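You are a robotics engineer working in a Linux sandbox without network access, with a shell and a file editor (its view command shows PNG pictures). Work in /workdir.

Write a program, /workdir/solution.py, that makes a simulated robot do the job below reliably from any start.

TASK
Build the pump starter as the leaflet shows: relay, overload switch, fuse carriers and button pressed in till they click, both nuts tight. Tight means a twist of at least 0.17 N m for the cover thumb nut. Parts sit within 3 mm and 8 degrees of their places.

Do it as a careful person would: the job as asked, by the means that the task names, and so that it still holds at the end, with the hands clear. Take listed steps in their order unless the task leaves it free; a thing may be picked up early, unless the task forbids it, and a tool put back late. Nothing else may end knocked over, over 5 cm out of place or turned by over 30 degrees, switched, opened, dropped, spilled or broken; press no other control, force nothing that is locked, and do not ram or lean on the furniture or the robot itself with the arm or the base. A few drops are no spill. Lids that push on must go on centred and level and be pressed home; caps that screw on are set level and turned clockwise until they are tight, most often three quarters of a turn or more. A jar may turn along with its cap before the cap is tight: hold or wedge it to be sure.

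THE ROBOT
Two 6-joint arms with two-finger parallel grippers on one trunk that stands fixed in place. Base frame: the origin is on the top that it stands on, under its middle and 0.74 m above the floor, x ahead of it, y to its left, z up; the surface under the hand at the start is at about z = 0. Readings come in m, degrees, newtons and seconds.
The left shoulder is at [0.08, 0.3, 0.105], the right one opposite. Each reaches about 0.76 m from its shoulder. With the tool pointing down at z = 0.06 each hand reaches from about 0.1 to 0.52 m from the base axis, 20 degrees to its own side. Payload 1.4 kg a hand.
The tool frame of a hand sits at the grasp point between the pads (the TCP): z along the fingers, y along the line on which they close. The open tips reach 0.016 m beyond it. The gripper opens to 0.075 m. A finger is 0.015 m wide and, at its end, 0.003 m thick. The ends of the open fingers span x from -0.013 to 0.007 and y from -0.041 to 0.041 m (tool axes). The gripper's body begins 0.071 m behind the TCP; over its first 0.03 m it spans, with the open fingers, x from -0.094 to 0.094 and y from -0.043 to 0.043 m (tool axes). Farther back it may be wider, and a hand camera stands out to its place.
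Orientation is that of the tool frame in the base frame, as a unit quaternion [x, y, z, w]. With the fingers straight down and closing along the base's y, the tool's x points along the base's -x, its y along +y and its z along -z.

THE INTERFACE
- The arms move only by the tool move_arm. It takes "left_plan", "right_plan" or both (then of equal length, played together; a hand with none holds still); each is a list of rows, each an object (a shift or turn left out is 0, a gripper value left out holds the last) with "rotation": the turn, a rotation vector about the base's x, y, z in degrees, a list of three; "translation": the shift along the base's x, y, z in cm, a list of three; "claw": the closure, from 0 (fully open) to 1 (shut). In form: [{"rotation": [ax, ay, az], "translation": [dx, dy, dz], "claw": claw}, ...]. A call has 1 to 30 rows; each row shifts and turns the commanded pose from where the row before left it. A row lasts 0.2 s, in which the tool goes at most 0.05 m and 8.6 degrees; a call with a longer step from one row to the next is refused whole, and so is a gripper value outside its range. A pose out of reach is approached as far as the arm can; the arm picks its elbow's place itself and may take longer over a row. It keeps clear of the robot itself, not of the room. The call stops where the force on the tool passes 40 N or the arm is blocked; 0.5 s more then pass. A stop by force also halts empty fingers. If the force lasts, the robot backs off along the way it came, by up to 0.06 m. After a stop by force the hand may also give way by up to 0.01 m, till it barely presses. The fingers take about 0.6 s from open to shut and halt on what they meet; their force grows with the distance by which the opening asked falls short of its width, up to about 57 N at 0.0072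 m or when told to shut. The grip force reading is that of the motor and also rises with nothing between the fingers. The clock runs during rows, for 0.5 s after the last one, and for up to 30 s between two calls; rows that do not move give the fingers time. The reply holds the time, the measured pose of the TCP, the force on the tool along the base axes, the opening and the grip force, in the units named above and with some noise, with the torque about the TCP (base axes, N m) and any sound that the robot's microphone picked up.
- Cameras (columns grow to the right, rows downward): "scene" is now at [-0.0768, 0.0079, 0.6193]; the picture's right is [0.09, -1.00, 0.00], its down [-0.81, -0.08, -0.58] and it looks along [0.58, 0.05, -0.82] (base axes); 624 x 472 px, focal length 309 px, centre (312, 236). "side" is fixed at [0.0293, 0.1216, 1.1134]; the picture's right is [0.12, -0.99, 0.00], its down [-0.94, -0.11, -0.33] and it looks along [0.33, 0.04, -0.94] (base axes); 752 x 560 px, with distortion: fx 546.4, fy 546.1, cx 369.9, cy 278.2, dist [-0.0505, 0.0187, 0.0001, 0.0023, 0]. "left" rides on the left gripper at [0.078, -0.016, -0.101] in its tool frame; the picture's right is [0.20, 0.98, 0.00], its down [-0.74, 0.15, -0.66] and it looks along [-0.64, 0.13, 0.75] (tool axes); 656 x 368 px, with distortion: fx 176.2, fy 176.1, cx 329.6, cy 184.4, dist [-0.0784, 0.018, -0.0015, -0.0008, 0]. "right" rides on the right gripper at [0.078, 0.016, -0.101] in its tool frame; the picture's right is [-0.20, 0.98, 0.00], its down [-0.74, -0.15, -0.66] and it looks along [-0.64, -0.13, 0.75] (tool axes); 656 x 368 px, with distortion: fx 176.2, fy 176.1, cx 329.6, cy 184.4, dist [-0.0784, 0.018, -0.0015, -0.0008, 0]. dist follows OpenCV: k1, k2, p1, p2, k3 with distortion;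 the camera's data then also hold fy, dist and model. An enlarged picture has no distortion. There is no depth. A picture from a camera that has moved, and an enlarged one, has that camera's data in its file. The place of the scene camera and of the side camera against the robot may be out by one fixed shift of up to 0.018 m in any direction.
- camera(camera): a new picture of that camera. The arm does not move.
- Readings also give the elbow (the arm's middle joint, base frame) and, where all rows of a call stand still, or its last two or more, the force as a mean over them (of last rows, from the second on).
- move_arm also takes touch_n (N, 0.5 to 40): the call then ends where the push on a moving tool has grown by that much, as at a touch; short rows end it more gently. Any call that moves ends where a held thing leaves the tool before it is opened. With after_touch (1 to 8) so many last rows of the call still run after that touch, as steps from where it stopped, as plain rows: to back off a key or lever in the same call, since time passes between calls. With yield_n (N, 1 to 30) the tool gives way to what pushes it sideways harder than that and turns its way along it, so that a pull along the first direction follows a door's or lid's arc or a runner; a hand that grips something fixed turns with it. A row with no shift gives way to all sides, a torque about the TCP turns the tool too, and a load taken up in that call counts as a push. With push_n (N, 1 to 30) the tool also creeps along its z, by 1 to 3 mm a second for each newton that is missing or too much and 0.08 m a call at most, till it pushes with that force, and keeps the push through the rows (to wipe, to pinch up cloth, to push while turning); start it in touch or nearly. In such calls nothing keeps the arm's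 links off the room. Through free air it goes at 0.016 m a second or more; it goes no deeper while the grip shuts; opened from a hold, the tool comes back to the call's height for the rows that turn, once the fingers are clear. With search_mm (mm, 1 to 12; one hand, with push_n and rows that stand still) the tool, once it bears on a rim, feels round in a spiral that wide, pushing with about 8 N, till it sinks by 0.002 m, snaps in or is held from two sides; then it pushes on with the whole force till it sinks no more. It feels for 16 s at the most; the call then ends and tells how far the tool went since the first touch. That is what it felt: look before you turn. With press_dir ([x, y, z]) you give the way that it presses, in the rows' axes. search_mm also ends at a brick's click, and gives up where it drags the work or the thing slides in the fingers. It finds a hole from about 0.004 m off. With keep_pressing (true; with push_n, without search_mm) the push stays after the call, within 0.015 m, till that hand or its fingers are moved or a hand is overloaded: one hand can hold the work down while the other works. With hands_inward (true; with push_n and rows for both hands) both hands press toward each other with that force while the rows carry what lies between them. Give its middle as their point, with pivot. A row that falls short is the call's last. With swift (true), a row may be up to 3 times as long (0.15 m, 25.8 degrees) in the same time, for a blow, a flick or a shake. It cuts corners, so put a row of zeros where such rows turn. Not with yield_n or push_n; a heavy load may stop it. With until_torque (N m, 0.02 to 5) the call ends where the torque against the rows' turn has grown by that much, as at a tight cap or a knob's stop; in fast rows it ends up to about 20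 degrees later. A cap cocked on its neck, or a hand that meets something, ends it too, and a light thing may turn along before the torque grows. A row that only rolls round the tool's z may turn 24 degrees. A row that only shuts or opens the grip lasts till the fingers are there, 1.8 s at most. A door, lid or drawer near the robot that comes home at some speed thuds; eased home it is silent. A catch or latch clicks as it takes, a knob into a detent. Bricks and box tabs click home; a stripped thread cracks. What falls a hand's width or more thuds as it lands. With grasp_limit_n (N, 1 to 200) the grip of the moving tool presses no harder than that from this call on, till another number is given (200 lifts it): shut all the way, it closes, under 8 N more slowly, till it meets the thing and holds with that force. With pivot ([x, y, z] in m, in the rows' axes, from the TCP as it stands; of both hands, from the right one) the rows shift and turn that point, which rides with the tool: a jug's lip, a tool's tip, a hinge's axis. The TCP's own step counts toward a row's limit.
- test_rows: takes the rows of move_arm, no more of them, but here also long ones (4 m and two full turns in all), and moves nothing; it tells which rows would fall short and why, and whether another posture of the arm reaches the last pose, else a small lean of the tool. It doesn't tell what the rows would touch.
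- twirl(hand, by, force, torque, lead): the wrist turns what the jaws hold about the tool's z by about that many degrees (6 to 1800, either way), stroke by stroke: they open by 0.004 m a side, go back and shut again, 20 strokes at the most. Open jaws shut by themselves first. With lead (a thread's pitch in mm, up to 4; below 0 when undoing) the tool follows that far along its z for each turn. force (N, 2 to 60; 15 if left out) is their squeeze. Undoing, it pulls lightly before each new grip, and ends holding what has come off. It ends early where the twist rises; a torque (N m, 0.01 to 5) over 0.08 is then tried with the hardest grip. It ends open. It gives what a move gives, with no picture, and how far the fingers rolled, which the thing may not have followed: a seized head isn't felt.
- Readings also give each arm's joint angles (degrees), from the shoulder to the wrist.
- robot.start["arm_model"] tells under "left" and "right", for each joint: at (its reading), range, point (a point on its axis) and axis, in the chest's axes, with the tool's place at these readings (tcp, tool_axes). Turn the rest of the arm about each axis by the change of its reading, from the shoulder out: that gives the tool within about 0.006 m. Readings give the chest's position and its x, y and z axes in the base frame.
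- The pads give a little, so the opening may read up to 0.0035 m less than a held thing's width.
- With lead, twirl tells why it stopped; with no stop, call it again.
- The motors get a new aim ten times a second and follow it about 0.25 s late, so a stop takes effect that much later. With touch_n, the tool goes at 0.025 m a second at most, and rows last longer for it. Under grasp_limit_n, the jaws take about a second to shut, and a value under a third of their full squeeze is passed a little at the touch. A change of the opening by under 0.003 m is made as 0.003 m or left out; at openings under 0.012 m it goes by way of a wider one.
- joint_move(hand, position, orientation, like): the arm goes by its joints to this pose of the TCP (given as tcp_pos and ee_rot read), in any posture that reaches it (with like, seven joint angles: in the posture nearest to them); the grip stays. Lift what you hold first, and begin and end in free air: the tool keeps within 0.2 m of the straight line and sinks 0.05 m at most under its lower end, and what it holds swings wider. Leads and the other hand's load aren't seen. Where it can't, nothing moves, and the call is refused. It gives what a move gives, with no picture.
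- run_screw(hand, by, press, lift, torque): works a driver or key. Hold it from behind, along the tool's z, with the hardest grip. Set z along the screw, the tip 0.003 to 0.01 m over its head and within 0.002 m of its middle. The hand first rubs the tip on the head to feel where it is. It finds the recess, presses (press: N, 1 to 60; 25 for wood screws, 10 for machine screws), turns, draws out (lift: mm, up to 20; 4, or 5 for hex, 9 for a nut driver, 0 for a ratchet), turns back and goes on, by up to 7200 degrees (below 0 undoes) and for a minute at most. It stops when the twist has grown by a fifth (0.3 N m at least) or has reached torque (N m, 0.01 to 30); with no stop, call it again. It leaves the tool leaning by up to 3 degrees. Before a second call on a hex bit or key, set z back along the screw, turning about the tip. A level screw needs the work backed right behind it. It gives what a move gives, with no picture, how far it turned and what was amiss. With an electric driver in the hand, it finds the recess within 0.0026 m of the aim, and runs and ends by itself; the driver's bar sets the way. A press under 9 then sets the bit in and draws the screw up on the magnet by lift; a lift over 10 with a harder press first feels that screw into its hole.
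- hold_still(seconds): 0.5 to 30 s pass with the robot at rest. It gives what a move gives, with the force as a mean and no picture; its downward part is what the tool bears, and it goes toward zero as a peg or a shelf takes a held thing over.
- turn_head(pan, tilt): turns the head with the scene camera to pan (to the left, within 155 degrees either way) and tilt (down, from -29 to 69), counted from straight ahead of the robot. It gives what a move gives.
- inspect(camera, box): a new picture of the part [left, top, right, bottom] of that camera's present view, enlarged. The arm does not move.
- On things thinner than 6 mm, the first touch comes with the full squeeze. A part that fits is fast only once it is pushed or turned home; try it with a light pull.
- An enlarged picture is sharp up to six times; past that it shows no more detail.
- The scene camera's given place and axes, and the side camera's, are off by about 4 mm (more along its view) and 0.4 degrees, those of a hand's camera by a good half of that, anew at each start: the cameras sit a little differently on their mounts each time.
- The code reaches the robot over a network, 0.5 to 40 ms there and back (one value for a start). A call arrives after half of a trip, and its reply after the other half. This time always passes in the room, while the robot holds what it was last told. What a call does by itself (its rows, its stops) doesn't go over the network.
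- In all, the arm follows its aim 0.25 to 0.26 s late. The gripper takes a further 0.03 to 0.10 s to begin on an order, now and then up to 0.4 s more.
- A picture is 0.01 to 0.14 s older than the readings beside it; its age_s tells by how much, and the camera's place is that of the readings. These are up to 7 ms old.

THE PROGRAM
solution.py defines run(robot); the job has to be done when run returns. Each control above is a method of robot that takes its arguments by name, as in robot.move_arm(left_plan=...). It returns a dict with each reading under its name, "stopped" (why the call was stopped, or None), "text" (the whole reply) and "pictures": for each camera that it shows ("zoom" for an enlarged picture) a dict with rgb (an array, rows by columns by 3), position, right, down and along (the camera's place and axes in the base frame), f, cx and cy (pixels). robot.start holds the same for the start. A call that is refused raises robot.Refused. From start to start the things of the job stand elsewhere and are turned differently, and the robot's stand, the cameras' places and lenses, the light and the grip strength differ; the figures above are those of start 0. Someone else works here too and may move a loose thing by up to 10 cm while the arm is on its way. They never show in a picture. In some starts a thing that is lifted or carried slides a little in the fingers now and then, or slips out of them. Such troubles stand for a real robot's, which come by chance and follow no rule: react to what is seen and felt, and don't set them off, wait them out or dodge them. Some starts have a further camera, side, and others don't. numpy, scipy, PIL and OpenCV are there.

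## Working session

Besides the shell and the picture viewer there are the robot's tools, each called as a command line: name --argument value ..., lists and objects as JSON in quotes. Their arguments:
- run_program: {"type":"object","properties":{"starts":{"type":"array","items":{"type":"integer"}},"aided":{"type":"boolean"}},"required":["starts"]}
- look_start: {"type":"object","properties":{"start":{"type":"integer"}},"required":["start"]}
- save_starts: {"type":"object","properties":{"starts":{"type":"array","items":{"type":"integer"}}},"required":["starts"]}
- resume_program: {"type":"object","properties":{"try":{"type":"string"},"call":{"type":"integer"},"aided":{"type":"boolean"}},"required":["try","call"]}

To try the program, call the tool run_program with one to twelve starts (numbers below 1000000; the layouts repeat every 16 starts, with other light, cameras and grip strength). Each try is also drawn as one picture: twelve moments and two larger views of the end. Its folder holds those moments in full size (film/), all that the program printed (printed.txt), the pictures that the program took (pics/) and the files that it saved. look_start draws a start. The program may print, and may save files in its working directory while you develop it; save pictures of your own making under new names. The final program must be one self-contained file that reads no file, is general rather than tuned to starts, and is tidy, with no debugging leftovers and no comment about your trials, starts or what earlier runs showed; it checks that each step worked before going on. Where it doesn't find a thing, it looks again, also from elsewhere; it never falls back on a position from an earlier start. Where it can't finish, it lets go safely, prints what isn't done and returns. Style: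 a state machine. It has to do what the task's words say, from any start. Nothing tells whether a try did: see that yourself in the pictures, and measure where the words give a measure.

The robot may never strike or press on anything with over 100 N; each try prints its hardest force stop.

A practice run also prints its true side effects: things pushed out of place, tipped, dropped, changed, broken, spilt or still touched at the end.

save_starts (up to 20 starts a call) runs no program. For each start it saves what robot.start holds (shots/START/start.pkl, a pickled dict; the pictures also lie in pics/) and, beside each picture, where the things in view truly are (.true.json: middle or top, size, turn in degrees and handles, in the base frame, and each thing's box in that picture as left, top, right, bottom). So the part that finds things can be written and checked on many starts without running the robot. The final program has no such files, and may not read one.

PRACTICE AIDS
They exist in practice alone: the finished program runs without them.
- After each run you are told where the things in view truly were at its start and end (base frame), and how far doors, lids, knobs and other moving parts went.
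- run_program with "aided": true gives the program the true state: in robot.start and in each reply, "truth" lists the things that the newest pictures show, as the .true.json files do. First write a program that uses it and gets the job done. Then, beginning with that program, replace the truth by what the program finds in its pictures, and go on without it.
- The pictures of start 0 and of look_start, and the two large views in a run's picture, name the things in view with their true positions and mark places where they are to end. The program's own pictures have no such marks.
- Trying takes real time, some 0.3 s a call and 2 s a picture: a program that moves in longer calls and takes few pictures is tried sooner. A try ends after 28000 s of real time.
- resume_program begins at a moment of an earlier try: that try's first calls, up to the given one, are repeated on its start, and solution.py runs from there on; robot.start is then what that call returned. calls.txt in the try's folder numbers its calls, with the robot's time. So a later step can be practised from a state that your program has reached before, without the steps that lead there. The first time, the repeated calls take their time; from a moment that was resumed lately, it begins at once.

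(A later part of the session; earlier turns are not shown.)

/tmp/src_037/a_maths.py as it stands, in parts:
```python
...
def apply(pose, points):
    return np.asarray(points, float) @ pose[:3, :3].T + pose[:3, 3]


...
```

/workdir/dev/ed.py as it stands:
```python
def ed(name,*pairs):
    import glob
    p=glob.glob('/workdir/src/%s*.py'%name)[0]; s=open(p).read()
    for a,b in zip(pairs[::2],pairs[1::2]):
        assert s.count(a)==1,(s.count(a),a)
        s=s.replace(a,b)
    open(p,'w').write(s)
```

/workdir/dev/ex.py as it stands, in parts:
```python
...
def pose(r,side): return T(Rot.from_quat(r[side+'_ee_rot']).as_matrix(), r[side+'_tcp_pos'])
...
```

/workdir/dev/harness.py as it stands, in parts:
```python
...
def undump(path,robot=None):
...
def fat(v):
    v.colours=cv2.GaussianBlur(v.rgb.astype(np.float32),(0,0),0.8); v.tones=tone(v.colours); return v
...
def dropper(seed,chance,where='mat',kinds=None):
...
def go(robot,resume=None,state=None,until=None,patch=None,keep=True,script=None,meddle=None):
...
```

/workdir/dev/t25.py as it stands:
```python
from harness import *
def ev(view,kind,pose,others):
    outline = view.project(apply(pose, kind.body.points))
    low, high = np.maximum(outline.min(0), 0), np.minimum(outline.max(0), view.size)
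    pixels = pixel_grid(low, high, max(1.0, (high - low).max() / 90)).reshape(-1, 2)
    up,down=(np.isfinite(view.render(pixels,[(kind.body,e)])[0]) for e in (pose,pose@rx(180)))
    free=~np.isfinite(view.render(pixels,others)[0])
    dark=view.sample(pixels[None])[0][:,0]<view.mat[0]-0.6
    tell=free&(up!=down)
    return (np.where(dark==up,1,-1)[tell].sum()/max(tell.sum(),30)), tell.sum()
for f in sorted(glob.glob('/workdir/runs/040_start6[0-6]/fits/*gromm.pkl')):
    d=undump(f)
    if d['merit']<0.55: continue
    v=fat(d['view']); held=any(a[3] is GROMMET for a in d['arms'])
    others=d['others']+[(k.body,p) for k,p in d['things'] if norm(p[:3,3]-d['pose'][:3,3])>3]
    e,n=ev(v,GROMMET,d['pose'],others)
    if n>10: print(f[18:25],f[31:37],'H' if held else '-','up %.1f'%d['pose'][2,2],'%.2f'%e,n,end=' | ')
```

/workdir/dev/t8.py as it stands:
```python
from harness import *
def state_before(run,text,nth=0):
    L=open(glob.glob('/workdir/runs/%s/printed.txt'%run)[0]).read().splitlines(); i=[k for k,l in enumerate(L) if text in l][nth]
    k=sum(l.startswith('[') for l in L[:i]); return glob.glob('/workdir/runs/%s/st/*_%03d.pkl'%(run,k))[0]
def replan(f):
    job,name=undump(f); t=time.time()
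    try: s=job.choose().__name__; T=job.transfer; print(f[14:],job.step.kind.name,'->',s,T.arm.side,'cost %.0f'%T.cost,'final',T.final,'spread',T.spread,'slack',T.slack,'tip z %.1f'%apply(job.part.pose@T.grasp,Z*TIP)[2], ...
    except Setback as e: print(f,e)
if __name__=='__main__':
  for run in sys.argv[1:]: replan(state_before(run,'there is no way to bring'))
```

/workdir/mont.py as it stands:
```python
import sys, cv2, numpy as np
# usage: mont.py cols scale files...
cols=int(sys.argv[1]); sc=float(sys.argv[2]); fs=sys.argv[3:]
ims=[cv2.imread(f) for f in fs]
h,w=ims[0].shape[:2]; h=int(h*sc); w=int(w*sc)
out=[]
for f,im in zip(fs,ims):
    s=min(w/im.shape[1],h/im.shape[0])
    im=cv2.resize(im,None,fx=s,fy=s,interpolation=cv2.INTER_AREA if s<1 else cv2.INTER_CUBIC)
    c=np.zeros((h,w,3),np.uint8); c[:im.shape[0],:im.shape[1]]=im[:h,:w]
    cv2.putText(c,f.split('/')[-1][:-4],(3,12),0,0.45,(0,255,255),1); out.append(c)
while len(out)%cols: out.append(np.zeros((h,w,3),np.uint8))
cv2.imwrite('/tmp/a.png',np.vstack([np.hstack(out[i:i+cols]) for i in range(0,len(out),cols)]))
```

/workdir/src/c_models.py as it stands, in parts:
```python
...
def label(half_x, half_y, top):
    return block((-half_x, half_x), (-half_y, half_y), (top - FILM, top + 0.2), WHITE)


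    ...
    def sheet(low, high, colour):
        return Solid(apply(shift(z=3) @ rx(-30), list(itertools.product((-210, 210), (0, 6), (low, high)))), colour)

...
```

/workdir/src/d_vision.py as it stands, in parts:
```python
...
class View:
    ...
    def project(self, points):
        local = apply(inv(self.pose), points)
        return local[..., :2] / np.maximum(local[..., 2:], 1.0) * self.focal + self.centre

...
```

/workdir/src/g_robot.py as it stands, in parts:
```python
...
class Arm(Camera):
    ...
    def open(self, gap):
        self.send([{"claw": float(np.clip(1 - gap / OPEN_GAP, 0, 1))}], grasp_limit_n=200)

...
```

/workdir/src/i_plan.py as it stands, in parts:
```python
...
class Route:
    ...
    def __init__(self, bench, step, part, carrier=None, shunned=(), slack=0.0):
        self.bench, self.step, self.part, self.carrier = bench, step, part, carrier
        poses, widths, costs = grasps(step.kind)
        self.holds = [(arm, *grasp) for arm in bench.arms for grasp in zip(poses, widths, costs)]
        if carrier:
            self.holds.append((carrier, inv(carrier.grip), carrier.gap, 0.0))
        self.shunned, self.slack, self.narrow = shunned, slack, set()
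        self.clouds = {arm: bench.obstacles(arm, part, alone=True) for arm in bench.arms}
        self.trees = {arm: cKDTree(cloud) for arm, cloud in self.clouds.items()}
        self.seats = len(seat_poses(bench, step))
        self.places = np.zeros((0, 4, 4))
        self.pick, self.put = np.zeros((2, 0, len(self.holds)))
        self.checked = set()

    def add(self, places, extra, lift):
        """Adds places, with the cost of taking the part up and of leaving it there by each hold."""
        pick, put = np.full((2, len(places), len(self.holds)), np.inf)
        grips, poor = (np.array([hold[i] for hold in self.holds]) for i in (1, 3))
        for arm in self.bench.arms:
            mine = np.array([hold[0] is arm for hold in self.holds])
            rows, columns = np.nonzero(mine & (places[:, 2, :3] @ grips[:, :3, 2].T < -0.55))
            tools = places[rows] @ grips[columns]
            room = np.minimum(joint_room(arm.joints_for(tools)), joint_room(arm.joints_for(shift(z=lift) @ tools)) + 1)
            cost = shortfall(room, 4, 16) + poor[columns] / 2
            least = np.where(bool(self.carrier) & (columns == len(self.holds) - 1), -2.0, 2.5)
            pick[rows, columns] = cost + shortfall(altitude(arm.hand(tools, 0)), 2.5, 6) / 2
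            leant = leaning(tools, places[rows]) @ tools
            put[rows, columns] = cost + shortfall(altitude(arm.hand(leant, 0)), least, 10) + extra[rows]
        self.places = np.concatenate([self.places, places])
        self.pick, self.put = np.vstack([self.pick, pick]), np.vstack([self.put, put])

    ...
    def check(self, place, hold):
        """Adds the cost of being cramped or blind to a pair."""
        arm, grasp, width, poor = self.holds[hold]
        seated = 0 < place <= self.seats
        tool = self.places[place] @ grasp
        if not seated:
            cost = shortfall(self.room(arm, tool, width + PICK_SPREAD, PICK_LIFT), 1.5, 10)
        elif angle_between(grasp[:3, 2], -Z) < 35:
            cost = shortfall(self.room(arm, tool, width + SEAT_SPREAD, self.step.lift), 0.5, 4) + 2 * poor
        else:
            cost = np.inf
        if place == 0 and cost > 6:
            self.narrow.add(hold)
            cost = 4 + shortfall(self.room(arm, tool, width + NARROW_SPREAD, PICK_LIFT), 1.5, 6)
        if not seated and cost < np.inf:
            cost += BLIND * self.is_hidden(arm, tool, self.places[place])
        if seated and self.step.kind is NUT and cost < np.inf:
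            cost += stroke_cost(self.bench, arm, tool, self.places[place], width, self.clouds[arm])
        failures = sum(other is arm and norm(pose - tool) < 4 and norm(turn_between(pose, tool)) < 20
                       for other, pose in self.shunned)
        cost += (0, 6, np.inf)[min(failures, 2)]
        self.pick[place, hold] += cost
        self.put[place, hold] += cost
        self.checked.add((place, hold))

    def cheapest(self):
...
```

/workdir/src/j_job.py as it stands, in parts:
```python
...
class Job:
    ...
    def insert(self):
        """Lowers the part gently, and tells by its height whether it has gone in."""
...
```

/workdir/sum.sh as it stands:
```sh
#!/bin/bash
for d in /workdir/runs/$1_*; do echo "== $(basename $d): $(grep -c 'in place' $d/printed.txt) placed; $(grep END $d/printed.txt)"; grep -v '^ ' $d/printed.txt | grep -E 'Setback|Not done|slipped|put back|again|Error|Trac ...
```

```bash
cd /workdir/dev && export OMP_NUM_THREADS=1 OPENBLAS_NUM_THREADS=1 && python - <<'P'
from ed import ed
ed('i_',
'''        self.shunned, self.slack, self.narrow = shunned, slack, set()
''','''        self.grips, self.poor = (np.array([hold[i] for hold in self.holds]) for i in (1, 3))
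        self.shunned, self.slack, self.narrow = shunned, slack, set()
''',
'''        grips, poor = (np.array([hold[i] for hold in self.holds]) for i in (1, 3))
        for arm''','''        for arm''',
"places[:, 2, :3] @ grips[:, :3, 2].T","places[:, 2, :3] @ self.grips[:, :3, 2].T",
"places[rows] @ grips[columns]","places[rows] @ self.grips[columns]",
"+ poor[columns] / 2","+ self.poor[columns] / 2",
'''        self.pick[place, hold] += cost
        self.put[place, hold] += cost
        self.checked.add((place, hold))
''','''        for pair in self.twins(arm, tool) if seated else [(place, hold)]:
            self.pick[pair] += cost
            self.put[pair] += cost
            self.checked.add(pair)

    def twins(self, arm, tool):
        """All pairs of a seat and a hold that have this arm's tool at this pose."""
        apart = np.abs(self.places[1:1 + self.seats, None] @ self.grips - tool).max((2, 3))
        return [(seat + 1, hold) for seat, hold in np.argwhere(apart < 1e-3) if self.holds[hold][0] is arm]
''')
P
(timeout 560 python t8.py 040_start67 040_start65); ls
```

```text
040_start67/st/0086_015.pkl relay -> approach left cost 42 final False spread 16.0 slack 0.7 tip z 11.0 8s
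040_start65/st/0563_163.pkl thumb nut -> approach right cost 20 final False spread 16.0 slack 0.0 tip z 6.6 10s
__pycache__
basefit.pkl
basefit.py
basefit2.pkl
basefit2.py
col0.py
crop.py
det0.py
det1.py
e1.py
ed.py
emu.py
ex.py
fingfit.py
fingfit2.py
fric0.py
fric1.py
grip0.py
harness.py
kin.py
kin0.py
kindata.pkl
kinfit0.py
kinfit1.py
layouts.pkl
layouts.py
leaf0.py
lib.py
parts0.py
parts1.py
plan0.py
plan1.py
play.py
pm0.py
pm1.py
pm2.py
stitch.pkl
t.py
t10.py
t11.py
t12.py
t13.py
t14.py
t15.py
t16.py
t17.py
t18.py
t19.py
t2.py
t20.py
t21.py
t22.py
t23.py
t24.py
t25.py
t26.py
t3.py
t4.py
t5.py
t6.py
t7.py
t8.py
t9.py
tri.py
```

```bash
cd /workdir && cat solution.py; cat dev/plan1.py | head -40
```

```text
import sys; sys.path.insert(0,'/workdir/dev')
from harness import *
def meddler(robot):
    p=np.array(robot.start['left_tcp_pos'])
    if min(norm(p-np.array([[0.3935, 0.2966, 0.1239], [0.3975, 0.2967, 0.1096]]),axis=1))<0.0006: return None
    return dropper(int(abs(p.sum())*1e4),0.4)
def run(robot): go(robot,meddle=meddler(robot))
from plan0 import *
orig=Bench.travel
def spy(self,arm,goal,berth=25.0):
    try: return orig(self,arm,goal,berth)
    except Setback:
        cloud=self.obstacles(arm); start=arm.joints
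        print('NOWAY',arm.side,'held',arm.held and arm.held.kind.name,start.round(),goal.round(),'room',self.room(arm,start,cloud),self.room(arm,goal,cloud))
        for name,a,b in (('out',start,start-(0,26,0,0,0,0)),('in',goal,goal-(0,26,0,0,0,0)),('mid',start-(0,26,0,0,0,0),goal-(0,26,0,0,0,0))):
            print('  ',name,[int(self.room(arm,a+s*(b-a),cloud)) for s in np.linspace(0,1,14)],[int(norm(arm.links(a+s*(b-a))[-1][:3,3]-arm.links(a)[-1][:3,3])) for s in (1/13,1)])
        raise
Bench.travel=spy
exec(open('plan0.py').read().split("if __name__=='__main__':")[1].replace('\n  ','\n'))
```

```bash
cd /workdir && cat > solution.py <<'P'
import sys; sys.path.insert(0,'/workdir/dev')
from harness import *
def meddler(robot):
    p=np.array(robot.start['left_tcp_pos']); n=int(os.getcwd().split('start')[-1])
    if n in (67,51,35): return None
    if n in (61,63): return dropper(int(abs(p.sum())*1e4),0.4)
    return dropper(n,1.0,kinds=(GROMMET,NUT,BUTTON,CAPACITOR))
def run(robot): go(robot,meddle=meddler(robot))
P
```

```text
(no output)
```

run_program --starts '[67,35,61,63,65,56,58,52]'

```text
start 67: the program ran to its end; ended at 1193 s after 683 calls; force stops 0; side effects: none; picture: runs/041_start67/film.png
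truly, at the start (base frame, m): run capacitor middle [0.344, 0.104, 0.031], turned 129.0 degrees; terminal block middle [0.238, 0.162, 0.011], turned 76.0 degrees; cable grommet middle [0.236, 0.067, 0.011], turned -96.0 degrees; cable grommet middle [0.423, 0.165, 0.011], turned -131.0 degrees; starter cover middle [0.283, -0.498, 0.032], turned 158.0 degrees; start relay middle [0.139, 0.243, 0.011], turned -136.0 degrees; overload switch middle [0.472, 0.103, 0.009], turned 58.0 degrees; fuse carrier middle [0.258, -0.085, 0.007], turned 130.0 degrees; fuse carrier middle [0.248, 0.291, 0.007], turned 114.0 degrees; cover thumb nut middle [0.483, -0.223, 0.009], turned -142.0 degrees; cover thumb nut middle [0.275, -0.306, 0.009], turned 129.0 degrees; stop button middle [0.389, -0.298, 0.008], turned -119.0 degrees; leaflet middle [0.68, -0.16, 0.133], turned -93.0 degrees
truly, at the end (base frame, m): run capacitor middle [0.395, -0.066, 0.043], turned 116.0 degrees; terminal block middle [0.353, -0.079, 0.023], turned 90.0 degrees; cable grommet middle [0.318, -0.062, 0.028], turned -90.0 degrees; cable grommet middle [0.319, -0.096, 0.028], turned 90.0 degrees; starter cover middle [0.371, -0.111, 0.072], turned -90.0 degrees; start relay middle [0.396, -0.112, 0.031], turned 90.0 degrees; overload switch middle [0.397, -0.154, 0.032], turned -91.0 degrees; fuse carrier middle [0.347, -0.158, 0.027], turned -90.0 degrees; fuse carrier middle [0.347, -0.128, 0.027], turned -90.0 degrees; cover thumb nut middle [0.37, -0.043, 0.088], turned -126.0 degrees; cover thumb nut middle [0.37, -0.177, 0.088], turned 72.0 degrees; stop button middle [0.371, -0.111, 0.104], turned -103.0 degrees

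start 35: the program ran to its end; ended at 1188 s after 680 calls; force stops 0; side effects: none; picture: runs/041_start35/film.png
truly, at the start (base frame, m): run capacitor middle [0.344, 0.104, 0.031], turned 129.0 degrees; terminal block middle [0.238, 0.162, 0.011], turned 76.0 degrees; cable grommet middle [0.236, 0.067, 0.011], turned -96.0 degrees; cable grommet middle [0.423, 0.165, 0.011], turned -131.0 degrees; starter cover middle [0.283, -0.498, 0.032], turned 158.0 degrees; start relay middle [0.139, 0.243, 0.011], turned -136.0 degrees; overload switch middle [0.472, 0.103, 0.009], turned 58.0 degrees; fuse carrier middle [0.258, -0.085, 0.007], turned 130.0 degrees; fuse carrier middle [0.248, 0.291, 0.007], turned 114.0 degrees; cover thumb nut middle [0.483, -0.223, 0.009], turned -142.0 degrees; cover thumb nut middle [0.275, -0.306, 0.009], turned 129.0 degrees; stop button middle [0.389, -0.298, 0.008], turned -119.0 degrees; leaflet middle [0.68, -0.16, 0.133], turned -93.0 degrees
truly, at the end (base frame, m): run capacitor middle [0.395, -0.066, 0.043], turned 116.0 degrees; terminal block middle [0.353, -0.079, 0.023], turned 90.0 degrees; cable grommet middle [0.319, -0.062, 0.028], turned -90.0 degrees; cable grommet middle [0.319, -0.096, 0.028], turned 91.0 degrees; starter cover middle [0.369, -0.111, 0.072], turned -90.0 degrees; start relay middle [0.396, -0.112, 0.031], turned -90.0 degrees; overload switch middle [0.397, -0.154, 0.032], turned -90.0 degrees; fuse carrier middle [0.347, -0.158, 0.027], turned -90.0 degrees; fuse carrier middle [0.347, -0.128, 0.027], turned -90.0 degrees; cover thumb nut middle [0.37, -0.043, 0.088], turned -141.0 degrees; cover thumb nut middle [0.37, -0.177, 0.088], turned 87.0 degrees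; stop button middle [0.369, -0.111, 0.104], turned -92.0 degrees

start 61: the program ran to its end; ended at 2139 s after 989 calls; force stops 0; side effects: none; picture: runs/041_start61/film.png
truly, at the start (base frame, m): run capacitor middle [0.383, 0.06, 0.031], turned 121.0 degrees; terminal block middle [0.215, -0.005, 0.011], turned 98.0 degrees; cable grommet middle [0.095, 0.172, 0.011], turned 10.0 degrees; cable grommet middle [0.426, 0.114, 0.011], turned 102.0 degrees; starter cover middle [0.401, -0.311, 0.032], turned 4.0 degrees; start relay middle [0.48, 0.1, 0.011], turned -104.0 degrees; overload switch middle [0.264, -0.188, 0.009], turned 111.0 degrees; fuse carrier middle [0.479, 0.008, 0.007], turned -71.0 degrees; fuse carrier middle [0.44, 0.195, 0.007], turned -93.0 degrees; cover thumb nut middle [0.239, -0.073, 0.009], turned -159.0 degrees; cover thumb nut middle [0.394, -0.504, 0.009], turned 136.0 degrees; stop button middle [0.151, -0.232, 0.008], turned 123.0 degrees; leaflet middle [0.686, -0.051, 0.133], turned -93.0 degrees
truly, at the end (base frame, m): run capacitor middle [0.395, -0.066, 0.043], turned -46.0 degrees; terminal block middle [0.353, -0.079, 0.023], turned 90.0 degrees; cable grommet middle [0.319, -0.062, 0.028], turned 90.0 degrees; cable grommet middle [0.273, 0.071, 0.013], turned -48.0 degrees; starter cover middle [0.401, -0.311, 0.032], turned 4.0 degrees; start relay middle [0.396, -0.113, 0.031], turned 90.0 degrees; overload switch middle [0.397, -0.154, 0.032], turned -90.0 degrees; fuse carrier middle [0.347, -0.128, 0.027], turned 90.0 degrees; fuse carrier middle [0.347, -0.158, 0.027], turned -90.0 degrees; cover thumb nut middle [0.239, -0.073, 0.009], turned -159.0 degrees; cover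 thumb nut middle [0.394, -0.504, 0.009], turned 136.0 degrees; stop button middle [0.151, -0.232, 0.008], turned 123.0 degrees

start 63: the program ran to its end; ended at 1517 s after 984 calls; force stops 0; side effects: none; picture: runs/041_start63/film.png
truly, at the start (base frame, m): run capacitor middle [0.48, -0.137, 0.031], turned -33.0 degrees; terminal block middle [0.42, 0.106, 0.011], turned -101.0 degrees; cable grommet middle [0.258, 0.027, 0.011], turned -121.0 degrees; cable grommet middle [0.185, 0.172, 0.011], turned -54.0 degrees; starter cover middle [0.195, -0.154, 0.032], turned -102.0 degrees; start relay middle [0.464, -0.06, 0.011], turned -37.0 degrees; overload switch middle [0.305, 0.167, 0.009], turned -86.0 degrees; fuse carrier middle [0.454, 0.298, 0.007], turned 120.0 degrees; fuse carrier middle [0.354, 0.113, 0.007], turned -177.0 degrees; cover thumb nut middle [0.171, -0.004, 0.009], turned 126.0 degrees; cover thumb nut middle [0.423, -0.317, 0.009], turned 149.0 degrees; stop button middle [0.359, -0.405, 0.008], turned 74.0 degrees; leaflet middle [0.648, -0.196, 0.133], turned -85.0 degrees
truly, at the end (base frame, m): run capacitor middle [0.395, -0.066, 0.043], turned -119.0 degrees; terminal block middle [0.353, -0.079, 0.023], turned -90.0 degrees; cable grommet middle [0.318, -0.062, 0.028], turned -90.0 degrees; cable grommet middle [0.319, -0.096, 0.028], turned -91.0 degrees; starter cover middle [0.369, -0.111, 0.072], turned -90.0 degrees; start relay middle [0.396, -0.112, 0.031], turned -90.0 degrees; overload switch middle [0.397, -0.154, 0.032], turned 90.0 degrees; fuse carrier middle [0.347, -0.158, 0.027], turned 90.0 degrees; fuse carrier middle [0.347, -0.128, 0.027], turned -90.0 degrees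; cover thumb nut middle [0.37, -0.043, 0.088], turned 86.0 degrees; cover thumb nut middle [0.37, -0.177, 0.088], turned -116.0 degrees; stop button middle [0.369, -0.111, 0.104], turned 178.0 degrees

start 65: the program ran to its end; ended at 1595 s after 872 calls; force stops 0; side effects: none; picture: runs/041_start65/film.png
truly, at the start (base frame, m): run capacitor middle [0.123, 0.051, 0.031], turned 79.0 degrees; terminal block middle [0.333, 0.555, 0.011], turned -55.0 degrees; cable grommet middle [0.215, 0.358, 0.011], turned -98.0 degrees; cable grommet middle [0.182, 0.131, 0.011], turned 58.0 degrees; starter cover middle [0.339, -0.033, 0.032], turned -5.0 degrees; start relay middle [0.219, 0.236, 0.011], turned -176.0 degrees; overload switch middle [0.343, 0.281, 0.009], turned 85.0 degrees; fuse carrier middle [0.366, 0.397, 0.007], turned -96.0 degrees; fuse carrier middle [0.464, 0.397, 0.007], turned -134.0 degrees; cover thumb nut middle [0.179, -0.242, 0.009], turned 90.0 degrees; cover thumb nut middle [0.176, 0.004, 0.009], turned 47.0 degrees; stop button middle [0.194, -0.083, 0.008], turned 98.0 degrees; leaflet middle [0.633, 0.164, 0.133], turned -90.0 degrees
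truly, at the end (base frame, m): run capacitor middle [0.345, 0.184, 0.043], turned -11.0 degrees; terminal block middle [0.303, 0.171, 0.023], turned 90.0 degrees; cable grommet middle [0.269, 0.188, 0.028], turned 90.0 degrees; cable grommet middle [0.204, 0.204, 0.011], turned 49.0 degrees; starter cover middle [0.339, -0.033, 0.032], turned -5.0 degrees; start relay middle [0.346, 0.138, 0.031], turned 90.0 degrees; overload switch middle [0.347, 0.096, 0.032], turned 90.0 degrees; fuse carrier middle [0.297, 0.122, 0.027], turned 90.0 degrees; fuse carrier middle [0.297, 0.092, 0.028], turned -90.0 degrees; cover thumb nut middle [0.179, -0.242, 0.009], turned 90.0 degrees; cover thumb nut middle [0.176, 0.004, 0.009], turned 47.0 degrees; stop button middle [0.194, -0.083, 0.008], turned 98.0 degrees

start 56: the program ran to its end; ended at 2162 s after 1036 calls; force stops 0; side effects: none; picture: runs/041_start56/film.png
truly, at the start (base frame, m): run capacitor middle [0.242, -0.227, 0.031], turned 104.0 degrees; terminal block middle [0.516, 0.127, 0.011], turned -128.0 degrees; cable grommet middle [0.354, 0.161, 0.011], turned -126.0 degrees; cable grommet middle [0.295, 0.17, 0.011], turned 136.0 degrees; starter cover middle [0.431, -0.34, 0.032], turned 56.0 degrees; start relay middle [0.23, 0.003, 0.011], turned 1.0 degrees; overload switch middle [0.493, 0.211, 0.009], turned -39.0 degrees; fuse carrier middle [0.462, 0.06, 0.007], turned -168.0 degrees; fuse carrier middle [0.482, -0.142, 0.007], turned -93.0 degrees; cover thumb nut middle [0.272, -0.17, 0.009], turned -84.0 degrees; cover thumb nut middle [0.537, -0.185, 0.009], turned 161.0 degrees; stop button middle [0.299, -0.293, 0.008], turned 72.0 degrees; leaflet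 middle [0.681, -0.147, 0.133], turned -87.0 degrees
truly, at the end (base frame, m): run capacitor middle [0.395, -0.065, 0.043], turned -169.0 degrees; terminal block middle [0.353, -0.079, 0.023], turned 90.0 degrees; cable grommet middle [0.319, -0.096, 0.028], turned -90.0 degrees; cable grommet middle [0.318, -0.062, 0.028], turned 90.0 degrees; starter cover middle [0.371, -0.111, 0.072], turned 90.0 degrees; start relay middle [0.396, -0.112, 0.031], turned -90.0 degrees; overload switch middle [0.397, -0.154, 0.032], turned 90.0 degrees; fuse carrier middle [0.347, -0.158, 0.027], turned 90.0 degrees; fuse carrier middle [0.347, -0.128, 0.027], turned -90.0 degrees; cover thumb nut middle [0.37, -0.043, 0.088], turned -112.0 degrees; cover thumb nut middle [0.465, -0.284, 0.012], turned 8.0 degrees; stop button middle [0.299, -0.293, 0.008], turned 72.0 degrees

start 58: the program ran to its end; ended at 1410 s after 846 calls; force stops 0; side effects: none; picture: runs/041_start58/film.png
truly, at the start (base frame, m): run capacitor middle [0.369, 0.087, 0.031], turned -11.0 degrees; terminal block middle [0.499, 0.011, 0.011], turned -14.0 degrees; cable grommet middle [0.123, 0.075, 0.011], turned 73.0 degrees; cable grommet middle [0.337, 0.222, 0.011], turned -135.0 degrees; starter cover middle [0.372, -0.371, 0.032], turned -98.0 degrees; start relay middle [0.498, -0.132, 0.011], turned -19.0 degrees; overload switch middle [0.377, 0.019, 0.009], turned -99.0 degrees; fuse carrier middle [0.259, 0.083, 0.007], turned 57.0 degrees; fuse carrier middle [0.354, 0.317, 0.007], turned -49.0 degrees; cover thumb nut middle [0.186, -0.076, 0.009], turned -68.0 degrees; cover thumb nut middle [0.504, -0.242, 0.009], turned 7.0 degrees; stop button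 middle [0.396, -0.244, 0.008], turned -165.0 degrees; leaflet middle [0.685, -0.186, 0.133], turned -90.0 degrees
truly, at the end (base frame, m): run capacitor middle [0.395, -0.066, 0.043], turned -25.0 degrees; terminal block middle [0.353, -0.079, 0.023], turned -90.0 degrees; cable grommet middle [0.318, -0.062, 0.028], turned 90.0 degrees; cable grommet middle [0.318, -0.096, 0.028], turned 90.0 degrees; starter cover middle [0.371, -0.11, 0.072], turned -90.0 degrees; start relay middle [0.396, -0.112, 0.031], turned -89.0 degrees; overload switch middle [0.397, -0.154, 0.032], turned 90.0 degrees; fuse carrier middle [0.347, -0.128, 0.027], turned 90.0 degrees; fuse carrier middle [0.347, -0.158, 0.028], turned 90.0 degrees; cover thumb nut middle [0.37, -0.043, 0.088], turned -22.0 degrees; cover thumb nut middle [0.37, -0.177, 0.088], turned -136.0 degrees; stop button middle [0.371, -0.11, 0.104], turned -48.0 degrees

start 52: the program ran to its end; ended at 1392 s after 847 calls; force stops 0; side effects: none; picture: runs/041_start52/film.png
truly, at the start (base frame, m): run capacitor middle [0.127, -0.022, 0.031], turned -112.0 degrees; terminal block middle [0.393, 0.12, 0.011], turned -119.0 degrees; cable grommet middle [0.091, 0.167, 0.011], turned -133.0 degrees; cable grommet middle [0.199, -0.024, 0.011], turned 23.0 degrees; starter cover middle [0.359, -0.362, 0.032], turned 3.0 degrees; start relay middle [0.241, 0.374, 0.011], turned 36.0 degrees; overload switch middle [0.48, 0.185, 0.009], turned -15.0 degrees; fuse carrier middle [0.309, 0.299, 0.007], turned -113.0 degrees; fuse carrier middle [0.136, 0.224, 0.007], turned -90.0 degrees; cover thumb nut middle [0.325, -0.209, 0.009], turned -43.0 degrees; cover thumb nut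 middle [0.164, -0.436, 0.009], turned -45.0 degrees; stop button middle [0.181, -0.381, 0.008], turned 93.0 degrees; leaflet middle [0.619, -0.081, 0.133], turned -87.0 degrees
truly, at the end (base frame, m): run capacitor middle [0.345, -0.015, 0.043], turned -8.0 degrees; terminal block middle [0.303, -0.029, 0.023], turned 90.0 degrees; cable grommet middle [0.268, -0.046, 0.028], turned -90.0 degrees; cable grommet middle [0.269, -0.012, 0.028], turned 90.0 degrees; starter cover middle [0.321, -0.059, 0.072], turned 90.0 degrees; start relay middle [0.346, -0.062, 0.031], turned 90.0 degrees; overload switch middle [0.347, -0.104, 0.032], turned -90.0 degrees; fuse carrier middle [0.297, -0.078, 0.027], turned -91.0 degrees; fuse carrier middle [0.297, -0.108, 0.027], turned 90.0 degrees; cover thumb nut middle [0.32, 0.007, 0.088], turned 53.0 degrees; cover thumb nut middle [0.32, -0.127, 0.088], turned -125.0 degrees; stop button middle [0.321, -0.059, 0.104], turned -167.0 degrees
```

```bash
cd /workdir; ./sum.sh 041; grep -h "STAGED" runs/041_start{61,65,56}/printed.txt
```

```text
== 041_start35: 12 placed; END 1554s calls 680
== 041_start52: 12 placed; END 1811s calls 847
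      1 Setback: the right arm was stopped: the held thing left the tool
      1 The capacitor has slipped out of the fingers.
      1 Setback: the right arm was stopped: the held thing left the tool
      1 The grommet has slipped out of the fingers.
      1 Setback: the left arm was stopped: the held thing left the tool
      1 The grommet has slipped out of the fingers.
      1 The cover can't be made out in the fingers, and is put back.
      1 Setback: the right arm was stopped: stopped in row 1 (right hand): the held thing left the tool; the commanded pose is now the measured one
      1 The cover has slipped out of the fingers.
      1 Setback: the right arm was stopped: the held thing left the tool
      1 The thumb nut has slipped out of the fingers.
      1 Setback: the right arm was stopped: the held thing left the tool
      1 The thumb nut has slipped out of the fingers.
      1 Setback: the right arm was stopped: the held thing left the tool
      1 The button has slipped out of the fingers.
== 041_start56: 10 placed; END 2934s calls 1036
      1 Setback: the right arm was stopped: the held thing left the tool
      1 The capacitor has slipped out of the fingers.
      1 Setback: the left arm was stopped: the held thing left the tool
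      1 The grommet has slipped out of the fingers.
      1 Setback: the left arm was stopped: the held thing left the tool
      1 The grommet has slipped out of the fingers.
      1 Setback: the right arm was stopped: the held thing left the tool
      1 The thumb nut has slipped out of the fingers.
      1 Setback: the right arm was stopped: the held thing left the tool
      1 The thumb nut has slipped out of the fingers.
      1 Not done: thumb nut, button.
== 041_start58: 12 placed; END 1907s calls 846
      1 Setback: the left arm was stopped: the held thing left the tool
      1 The capacitor has slipped out of the fingers.
      1 Setback: the right arm was stopped: the held thing left the tool
      1 The grommet has slipped out of the fingers.
      1 Setback: the left arm was stopped: the held thing left the tool
      1 The grommet has slipped out of the fingers.
      1 Setback: the right arm was stopped: stopped in row 5 (right hand): the held thing left the tool; the commanded pose is now the measured one
      1 The cover has slipped out of the fingers.
      1 Setback: the right arm was stopped: the held thing left the tool
      1 The thumb nut has slipped out of the fingers.
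      1 Setback: the right arm was stopped: the held thing left the tool
      1 The thumb nut has slipped out of the fingers.
== 041_start61: 7 placed; END 2867s calls 989
      1 Setback: the left arm was stopped: the held thing left the tool
      1 The relay has slipped out of the fingers.
      1 Setback: the right arm was stopped: the held thing left the tool
      1 The overload switch has slipped out of the fingers.
      1 Setback: the left arm was stopped: the held thing left the tool
      1 The fuse carrier has slipped out of the fingers.
      1 Setback: the left arm was stopped: the held thing left the tool
      1 The fuse carrier has slipped out of the fingers.
      1 Setback: the left arm was stopped: the held thing left the tool
      1 The grommet has slipped out of the fingers.
      1 The grommet can't be made out in the fingers, and is put back.
      1 Setback: the left arm was stopped: the held thing left the tool
      1 The grommet has slipped out of the fingers.
      1 Not done: grommet, cover, thumb nut, thumb nut, button.
== 041_start63: 12 placed; END 2027s calls 984
      1 Setback: the left arm was stopped: the held thing left the tool
      1 The terminal block has slipped out of the fingers.
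      1 Setback: the left arm was stopped: the held thing left the tool
      1 The overload switch has slipped out of the fingers.
      1 Setback: the right arm was stopped: stopped in row 6 (right hand): the held thing left the tool; the commanded pose is now the measured one
      1 The capacitor has slipped out of the fingers.
      1 Setback: the right arm was stopped: the held thing left the tool
      1 The grommet has slipped out of the fingers.
      1 Setback: the right arm was stopped: the held thing left the tool
      1 The thumb nut has slipped out of the fingers.
      1 Setback: the right arm was stopped: the held thing left the tool
      1 The button has slipped out of the fingers.
== 041_start65: 7 placed; END 2434s calls 872
      1 Setback: the left arm was stopped: the held thing left the tool
      1 The capacitor has slipped out of the fingers.
      1 Setback: the left arm was stopped: the held thing left the tool
      1 The grommet has slipped out of the fingers.
      1 Setback: the left arm was stopped: the held thing left the tool
      1 The grommet has slipped out of the fingers.
      1 Not done: grommet, cover, thumb nut, thumb nut, button.
== 041_start67: 12 placed; END 1530s calls 683
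  STAGED DROP relay [390. 151.  72.] [-252.   22.   72.]
  STAGED DROP overload switch [ 206. -151.   69.] [  52. -160.   69.]
  STAGED DROP fuse carrier [308. 131.  63.] [-231.  -60.   63.]
  STAGED DROP fuse carrier [285.  98.  53.] [-198.  -83.   53.]
  STAGED DROP grommet [417.  94.  62.] [-194.   49.   62.]
  STAGED DROP grommet [439.  45.  91.] [-145.   72.   91.]
  STAGED DROP capacitor [138.  64.  54.] [  88. -195.   54.]
  STAGED DROP grommet [237. 342.  57.] [-189.  -94.   57.]
  STAGED DROP grommet [216. 220.  70.] [ -67. -115.   70.]
  STAGED DROP capacitor [ 242. -230.   54.] [ 119. -128.   54.]
  STAGED DROP grommet [332.  75.  76.] [-187.  -40.   76.]
  STAGED DROP grommet [355.  66.  99.] [-178.  -17.   99.]
  STAGED DROP thumb nut [ 541. -187.  113.] [ 74. 171. 113.]
  STAGED DROP thumb nut [ 473. -321.   57.] [208. 104.  57.]
```

```bash
cd /workdir && for s in 61 65; do echo == $s; awk '/STAGED DROP grommet/{n++} n>=2' runs/041_start$s/printed.txt | grep -E "^\[|fit .*gromm|Setback" | grep -v CHOOSE | sed 's/^\[\([0-9]*\)\] [0-9]*s/\1/; s/ *fit [0-9_]*gromm/   /; s/  */ /g' | cut -c1-70 | head -48 | paste - - | column -t -s$'\t' | cut -c1-150; done
```

```text
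== 61
== 65bash: column: command not found
bash: column: command not found
```

```bash
cd /workdir && for s in 61 65; do echo == $s; awk '/STAGED DROP grommet/{n++} n>=2' runs/041_start$s/printed.txt | grep -E "^\[|fit .*gromm|Setback" | grep -v CHOOSE | sed 's/^\[\([0-9]*\)\] [0-9]*s/\1/; s/ *fit [0-9_]*gromm/   /; s/  */ /g; s/ grommet//' | sed 's/^ \([0-9.]*\) .*/(\1)/' | cut -c1-60 | head -70 | tr '\n' ';' | fold -w 4000; echo; done
```

```text
== 61
Setback: the left arm was stopped: the held thing left the t;502 RECOVER ;509 LOOK_ROUND ;513 APPROACH left cost 30 final False tilt 114;519 LOOK_ROUND ;523 APPROACH left cost 30 final False tilt 114;532 LOOK_ROUND ;536 APPROACH left cost 30 final False tilt 114;545 LOOK_ROUND ;549 APPROACH left cost 30 final False tilt 114;556 LOOK_ROUND ;560 APPROACH left cost 30 final False tilt 114;569 LOOK_ROUND ;573 APPROACH left cost 30 final False tilt 114;581 LOOK_ROUND ;585 APPROACH left cost 30 final False tilt 114;594 LOOK_ROUND ;598 APPROACH left cost 30 final False tilt 114;605 LOOK_ROUND ;609 APPROACH left cost 30 final False tilt 114;618 LOOK_ROUND ;622 APPROACH left cost 30 final False tilt 114;631 LOOK_ROUND ;635 APPROACH left cost 30 final False tilt 114;644 LOOK_ROUND ;648 APPROACH left cost 30 final False tilt 114;657 LOOK_ROUND ;661 APPROACH left cost 30 final False tilt 114;669 LOOK_ROUND ;673 APPROACH left cost 30 final False tilt 114;682 LOOK_ROUND ;686 APPROACH left cost 30 final False tilt 114;695 LOOK_ROUND ;699 APPROACH left cost 30 final False tilt 114;708 LOOK_ROUND ;712 APPROACH left cost 30 final False tilt 114;719 LOOK_ROUND ;723 APPROACH left cost 30 final False tilt 114;732 LOOK_ROUND ;736 APPROACH left cost 30 final False tilt 114;745 LOOK_ROUND ;749 APPROACH left cost 30 final False tilt 114;756 LOOK_ROUND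 ;760 APPROACH left cost 30 final False tilt 114;769 LOOK_ROUND ;773 APPROACH left cost 30 final False tilt 114;780 LOOK_ROUND ;784 APPROACH left cost 30 final False tilt 114;(0.59);791 GRIP ;(0.88);797 SET_DOWN left cost 29 final False tilt 116;(0.91);(0.68);805 APPROACH right cost 21 final False tilt 46;(0.87);812 GRIP ;(0.95);818 SET_DOWN right cost 17 final False tilt 45;(0.89);821 SET_DOWN right cost 29 final False tilt 135;(0.88);(0.84);829 APPROACH left cost 21 final False tilt 46;(0.72);836 GRIP ;(0.90);844 SET_DOWN left cost 29 final False tilt 134;(0.94);(0.79);
== 65
Setback: the left arm was stopped: the held thing left the t;477 RECOVER ;485 LOOK_ROUND ;489 APPROACH left cost 8 final True tilt 0;497 LOOK_ROUND ;500 APPROACH left cost 8 final True tilt 0;508 LOOK_ROUND ;511 APPROACH left cost 8 final True tilt 0;519 LOOK_ROUND ;522 APPROACH left cost 8 final True tilt 0;530 LOOK_ROUND ;533 APPROACH left cost 8 final True tilt 0;541 LOOK_ROUND ;544 APPROACH left cost 8 final True tilt 0;552 LOOK_ROUND ;555 APPROACH left cost 8 final True tilt 0;563 LOOK_ROUND ;566 APPROACH left cost 8 final True tilt 0;574 LOOK_ROUND ;577 APPROACH left cost 8 final True tilt 0;585 LOOK_ROUND ;588 APPROACH left cost 8 final True tilt 0;596 LOOK_ROUND ;599 APPROACH left cost 8 final True tilt 0;607 LOOK_ROUND ;610 APPROACH left cost 8 final True tilt 0;618 LOOK_ROUND ;621 APPROACH left cost 8 final True tilt 0;629 LOOK_ROUND ;632 APPROACH left cost 8 final True tilt 0;640 LOOK_ROUND ;643 APPROACH left cost 8 final True tilt 0;651 LOOK_ROUND ;654 APPROACH left cost 8 final True tilt 0;662 LOOK_ROUND ;665 APPROACH left cost 8 final True tilt 0;673 LOOK_ROUND ;676 APPROACH left cost 8 final True tilt 0;684 LOOK_ROUND ;687 APPROACH left cost 8 final True tilt 0;695 LOOK_ROUND ;698 APPROACH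 left cost 8 final True tilt 0;706 LOOK_ROUND ;709 APPROACH left cost 8 final True tilt 0;717 LOOK_ROUND ;720 APPROACH left cost 8 final True tilt 0;728 LOOK_ROUND ;731 APPROACH left cost 8 final True tilt 0;739 LOOK_ROUND ;742 APPROACH left cost 8 final True tilt 0;750 LOOK_ROUND ;753 APPROACH left cost 8 final True tilt 0;761 LOOK_ROUND ;764 APPROACH left cost 8 final True tilt 0;772 LOOK_ROUND ;775 APPROACH left cost 8 final True tilt 0;783 LOOK_ROUND ;786 APPROACH left cost 8 final True tilt 0;794 LOOK_ROUND ;797 APPROACH left cost 8 final True tilt 0;805 LOOK_ROUND ;808 APPROACH left cost 8 final True tilt 0;816 LOOK_ROUND ;819 APPROACH left cost 8 final True tilt 0;827 LOOK_ROUND ;830 APPROACH left cost 8 final True tilt 0;838 LOOK_ROUND ;841 APPROACH left cost 8 final True tilt 0;849 LOOK_ROUND ;852 APPROACH left cost 8 final True tilt 0;
```

```bash
cd /workdir && awk '/STAGED DROP thumb/{n++} n>=2' runs/041_start56/printed.txt | grep -E "^\[|fit .*thumb|Setback" | grep -v CHOOSE | sed 's/^\[\([0-9]*\)\] [0-9]*s/\1/; s/ *fit [0-9_]*thumb/   /; s/  */ /g; s/ thumb nut//' | sed 's/^ \([0-9.]*\) .*/(\1)/' | cut -c1-60 | head -70 | tr '\n' ';' | fold -w 4000; echo
```

```text
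Setback: the right arm was stopped: the held thing left the ;645 RECOVER ;653 LOOK_ROUND ;656 APPROACH right cost 22 final False tilt 46;(0.77);661 APPROACH right cost 26 final False tilt 53;(0.36);667 APPROACH right cost 22 final False tilt 46;674 LOOK_ROUND ;678 APPROACH right cost 22 final False tilt 46;685 LOOK_ROUND ;688 APPROACH right cost 22 final False tilt 46;697 LOOK_ROUND ;701 APPROACH right cost 22 final False tilt 46;708 LOOK_ROUND ;711 APPROACH right cost 22 final False tilt 46;718 LOOK_ROUND ;721 APPROACH right cost 22 final False tilt 46;728 LOOK_ROUND ;731 APPROACH right cost 22 final False tilt 46;739 LOOK_ROUND ;742 APPROACH right cost 22 final False tilt 46;749 LOOK_ROUND ;752 APPROACH right cost 22 final False tilt 46;(0.76);757 APPROACH right cost 30 final False tilt 90;(0.48);764 APPROACH right cost 22 final False tilt 46;772 LOOK_ROUND ;776 APPROACH right cost 22 final False tilt 46;783 LOOK_ROUND ;786 APPROACH right cost 22 final False tilt 46;794 LOOK_ROUND ;797 APPROACH right cost 22 final False tilt 46;804 LOOK_ROUND ;807 APPROACH right cost 22 final False tilt 46;814 LOOK_ROUND ;817 APPROACH right cost 22 final False tilt 46;825 LOOK_ROUND ;828 APPROACH right cost 22 final False tilt 46;836 LOOK_ROUND ;839 APPROACH right cost 22 final False tilt 46;846 LOOK_ROUND ;849 APPROACH right cost 22 final False tilt 46;856 LOOK_ROUND ;859 APPROACH right cost 22 final False tilt 46;866 LOOK_ROUND ;869 APPROACH right cost 22 final False tilt 46;876 LOOK_ROUND ;879 APPROACH right cost 22 final False tilt 46;886 LOOK_ROUND ;889 APPROACH right cost 22 final False tilt 46;897 LOOK_ROUND ;900 APPROACH right cost 22 final False tilt 46;907 LOOK_ROUND ;910 APPROACH right cost 22 final False tilt 46;917 LOOK_ROUND ;920 APPROACH right cost 22 final False tilt 46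;927 LOOK_ROUND ;930 APPROACH right cost 22 final False tilt 46;938 LOOK_ROUND ;942 APPROACH right cost 22 final False tilt 46;(0.77);947 APPROACH right cost 31 final False tilt 78;(0.31);954 APPROACH right cost 22 final False tilt 46;962 LOOK_ROUND ;965 APPROACH right cost 22 final False tilt 46;971 LOOK_ROUND ;974 APPROACH right cost 22 final False tilt 46;
```

```bash
cd /workdir && awk '/STAGED DROP grommet/{n++} n>=2' runs/041_start61/printed.txt | grep -E "^\[|fit .*gromm|Setback" | grep -v CHOOSE | sed 's/^\[\([0-9]*\)\] [0-9]*s/\1/; s/ *fit \([0-9_]*\)gromm/ \1/; s/  */ /g; s/ grommet//' | sed 's/^ \([0-9_]*\) \([0-9.]*\) .*/(\1\2)/' | cut -c1-60 | tail -n +49 | tr '\n' ';' | fold -w 4000; echo; cd dev; export OMP_NUM_THREADS=1 OPENBLAS_NUM_THREADS=1; cat > crops.py <<'P'
from harness import *
def crops(files,cols=6,size=200,gain=2.4,label=lambda d:''):
    ims=[]
    for f in files:
        d=undump(f); v=d['view']; p=v.project(apply(d['pose'],d['kind'].body.points)); c=p.mean(0); r=np.ptp(p,axis=0).max()*0.7
        im=cv2.getRectSubPix(v.rgb,(int(2*r),int(2*r)),tuple(c)); im=cv2.resize(im,(size,size),interpolation=cv2.INTER_CUBIC)
        im=np.clip(im.astype(float)*gain,0,255).astype(np.uint8); cv2.putText(im,os.path.basename(f)[:6]+' '+label(d),(4,16),0,0.5,(255,0,0),1); ims.append(im[...,::-1])
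    sheet(ims,cols)
P
python - <<'P'
from crops import *
exec(open('t25.py').read().split('for f in')[0])
def lab(d):
    v=fat(d['view']); others=d['others']+[(k.body,p) for k,p in d['things'] if norm(p[:3,3]-d['pose'][:3,3])>3]
    e,n=ev(v,GROMMET,d['pose'],others); return 'z%.1f e%.2f n%d'%(d['pose'][2,2],e,n)
fs=[f for f in sorted(glob.glob('/workdir/runs/041_start61/fits/*gromm.pkl')) if int(os.path.basename(f)[:4])>790 and any(a[3] for a in undump(f)['arms'])]
crops(fs[:18],label=lab)
P
```

```text
(0791_9_0.59);791 GRIP ;(0797_0_0.88);797 SET_DOWN left cost 29 final False tilt 116;(0800_1_0.91);(0805_2_0.68);805 APPROACH right cost 21 final False tilt 46;(0812_3_0.87);812 GRIP ;(0818_4_0.95);818 SET_DOWN right cost 17 final False tilt 45;(0821_5_0.89);821 SET_DOWN right cost 29 final False tilt 135;(0824_6_0.88);(0829_7_0.84);829 APPROACH left cost 21 final False tilt 46;(0836_8_0.72);836 GRIP ;(0844_9_0.90);844 SET_DOWN left cost 29 final False tilt 134;(0847_0_0.94);(0852_1_0.79);852 APPROACH right cost 21 final False tilt 46;(0859_2_0.86);859 GRIP ;(0867_3_0.95);867 SET_DOWN right cost 17 final False tilt 45;(0870_4_0.91);870 SET_DOWN right cost 29 final False tilt 135;(0873_5_0.89);(0878_6_0.83);878 APPROACH left cost 21 final False tilt 46;(0885_7_0.70);885 GRIP ;(0890_8_0.90);890 SET_DOWN left cost 17 final False tilt 46;(0893_9_0.90);(0898_0_0.83);898 APPROACH right cost 8 final True tilt 0;(0905_1_0.78);905 GRIP ;(0914_2_0.84);914 PUT_BACK ;(0920_3_0.82);920 APPROACH left cost 32 final False tilt 136;(0926_4_0.87);926 GRIP ;(0933_5_0.88);933 SET_DOWN left cost 28 final False tilt 136;(0936_6_0.90);(0941_7_0.86);941 APPROACH right cost 20 final False tilt 46;(0947_8_0.89);947 GRIP ;(0953_9_0.93);953 SET_DOWN right cost 16 final False tilt 45;(0956_0_0.92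);956 SET_DOWN right cost 28 final False tilt 135;(0959_1_0.89);(0964_2_0.85);964 APPROACH left cost 20 final False tilt 53;(0970_3_0.67);970 GRIP ;(0976_4_0.62);(0976_5_0.54);(0976_6_0.57);(0976_7_0.63);(0976_8_0.64);(0976_9_0.20);976 SET_DOWN left cost 16 final False tilt 53;(0979_0_0.65);(0979_1_0.36);(0979_2_0.63);(0979_3_0.66);(0979_4_0.22);(0979_5_0.28);979 SET_DOWN left cost 29 final False tilt 127;(0982_6_0.86);(0987_7_0.86);987 GIVE_UP ;987 LET_GO [] ;987 FINISH [] ;
```

View /tmp/a.png

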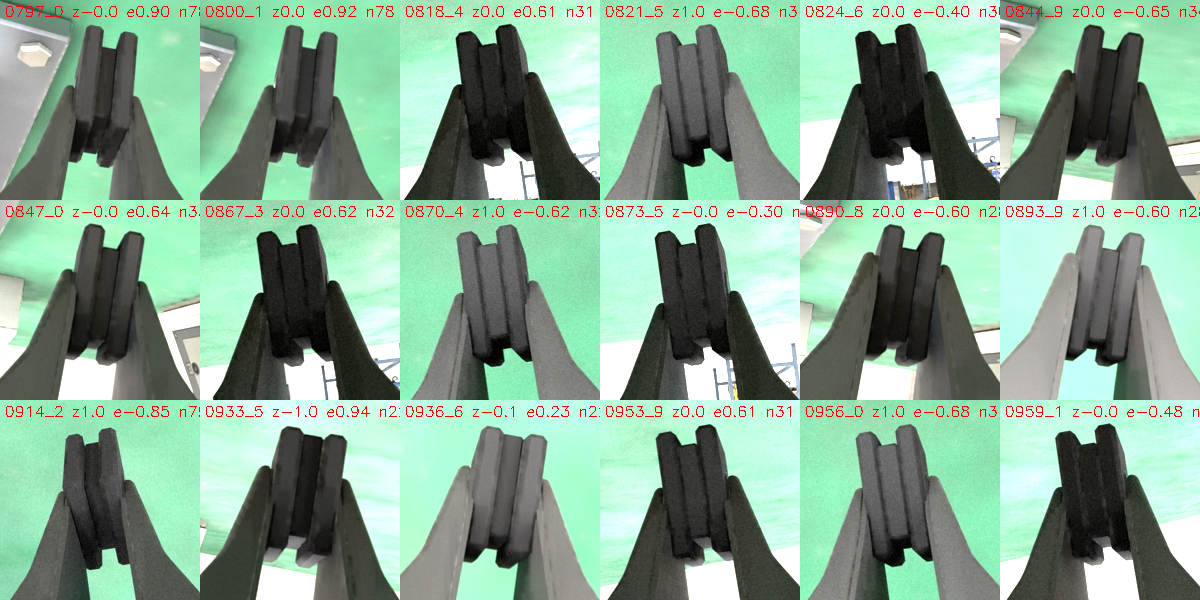

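```bash
cd /workdir && awk '/STAGED DROP thumb/{n++} n>=2' runs/041_start56/printed.txt | grep -E "fit .*thumb" | head; ls runs/041_start56/fits/06[5-7]*thumb.jpg runs/041_start56/fits/07[5-6]*thumb.jpg; python mont.py 2 0.75 $(ls runs/041_start56/fits/06[5-7]*thumb.jpg runs/041_start56/fits/07[5-6]*thumb.jpg | head -4)
```

```text
      fit 0661_9_thumb 0.77 [-0.31  0.33  0.38  5.13  0.06  0.03] 
      fit 0665_0_thumb 0.36 [-2.87  0.28 -0.27 -0.09  0.13  0.  ] 
      fit 0757_1_thumb 0.76 [-1.44  0.65 -1.49  2.86  0.05  0.05] 
      fit 0762_2_thumb 0.48 [-2.89  0.28 -0.54 -0.55  0.07 -0.02] 
      fit 0947_3_thumb 0.77 [-1.1   0.49  0.06  6.81 -0.04 -0.01] 
      fit 0952_4_thumb 0.31 [-3.49  0.4   2.2  -1.76  0.89 -0.  ] 
      fit 1000_5_thumb 0.79 [0.04 0.01 0.83 4.75 0.11 0.04] 
      fit 1004_6_thumb 0.39 [-3.77 -3.68 -0.46  0.42  0.37 -0.02] 
runs/041_start56/fits/0661_9_thumb.jpg
runs/041_start56/fits/0665_0_thumb.jpg
runs/041_start56/fits/0757_1_thumb.jpg
runs/041_start56/fits/0762_2_thumb.jpg
```

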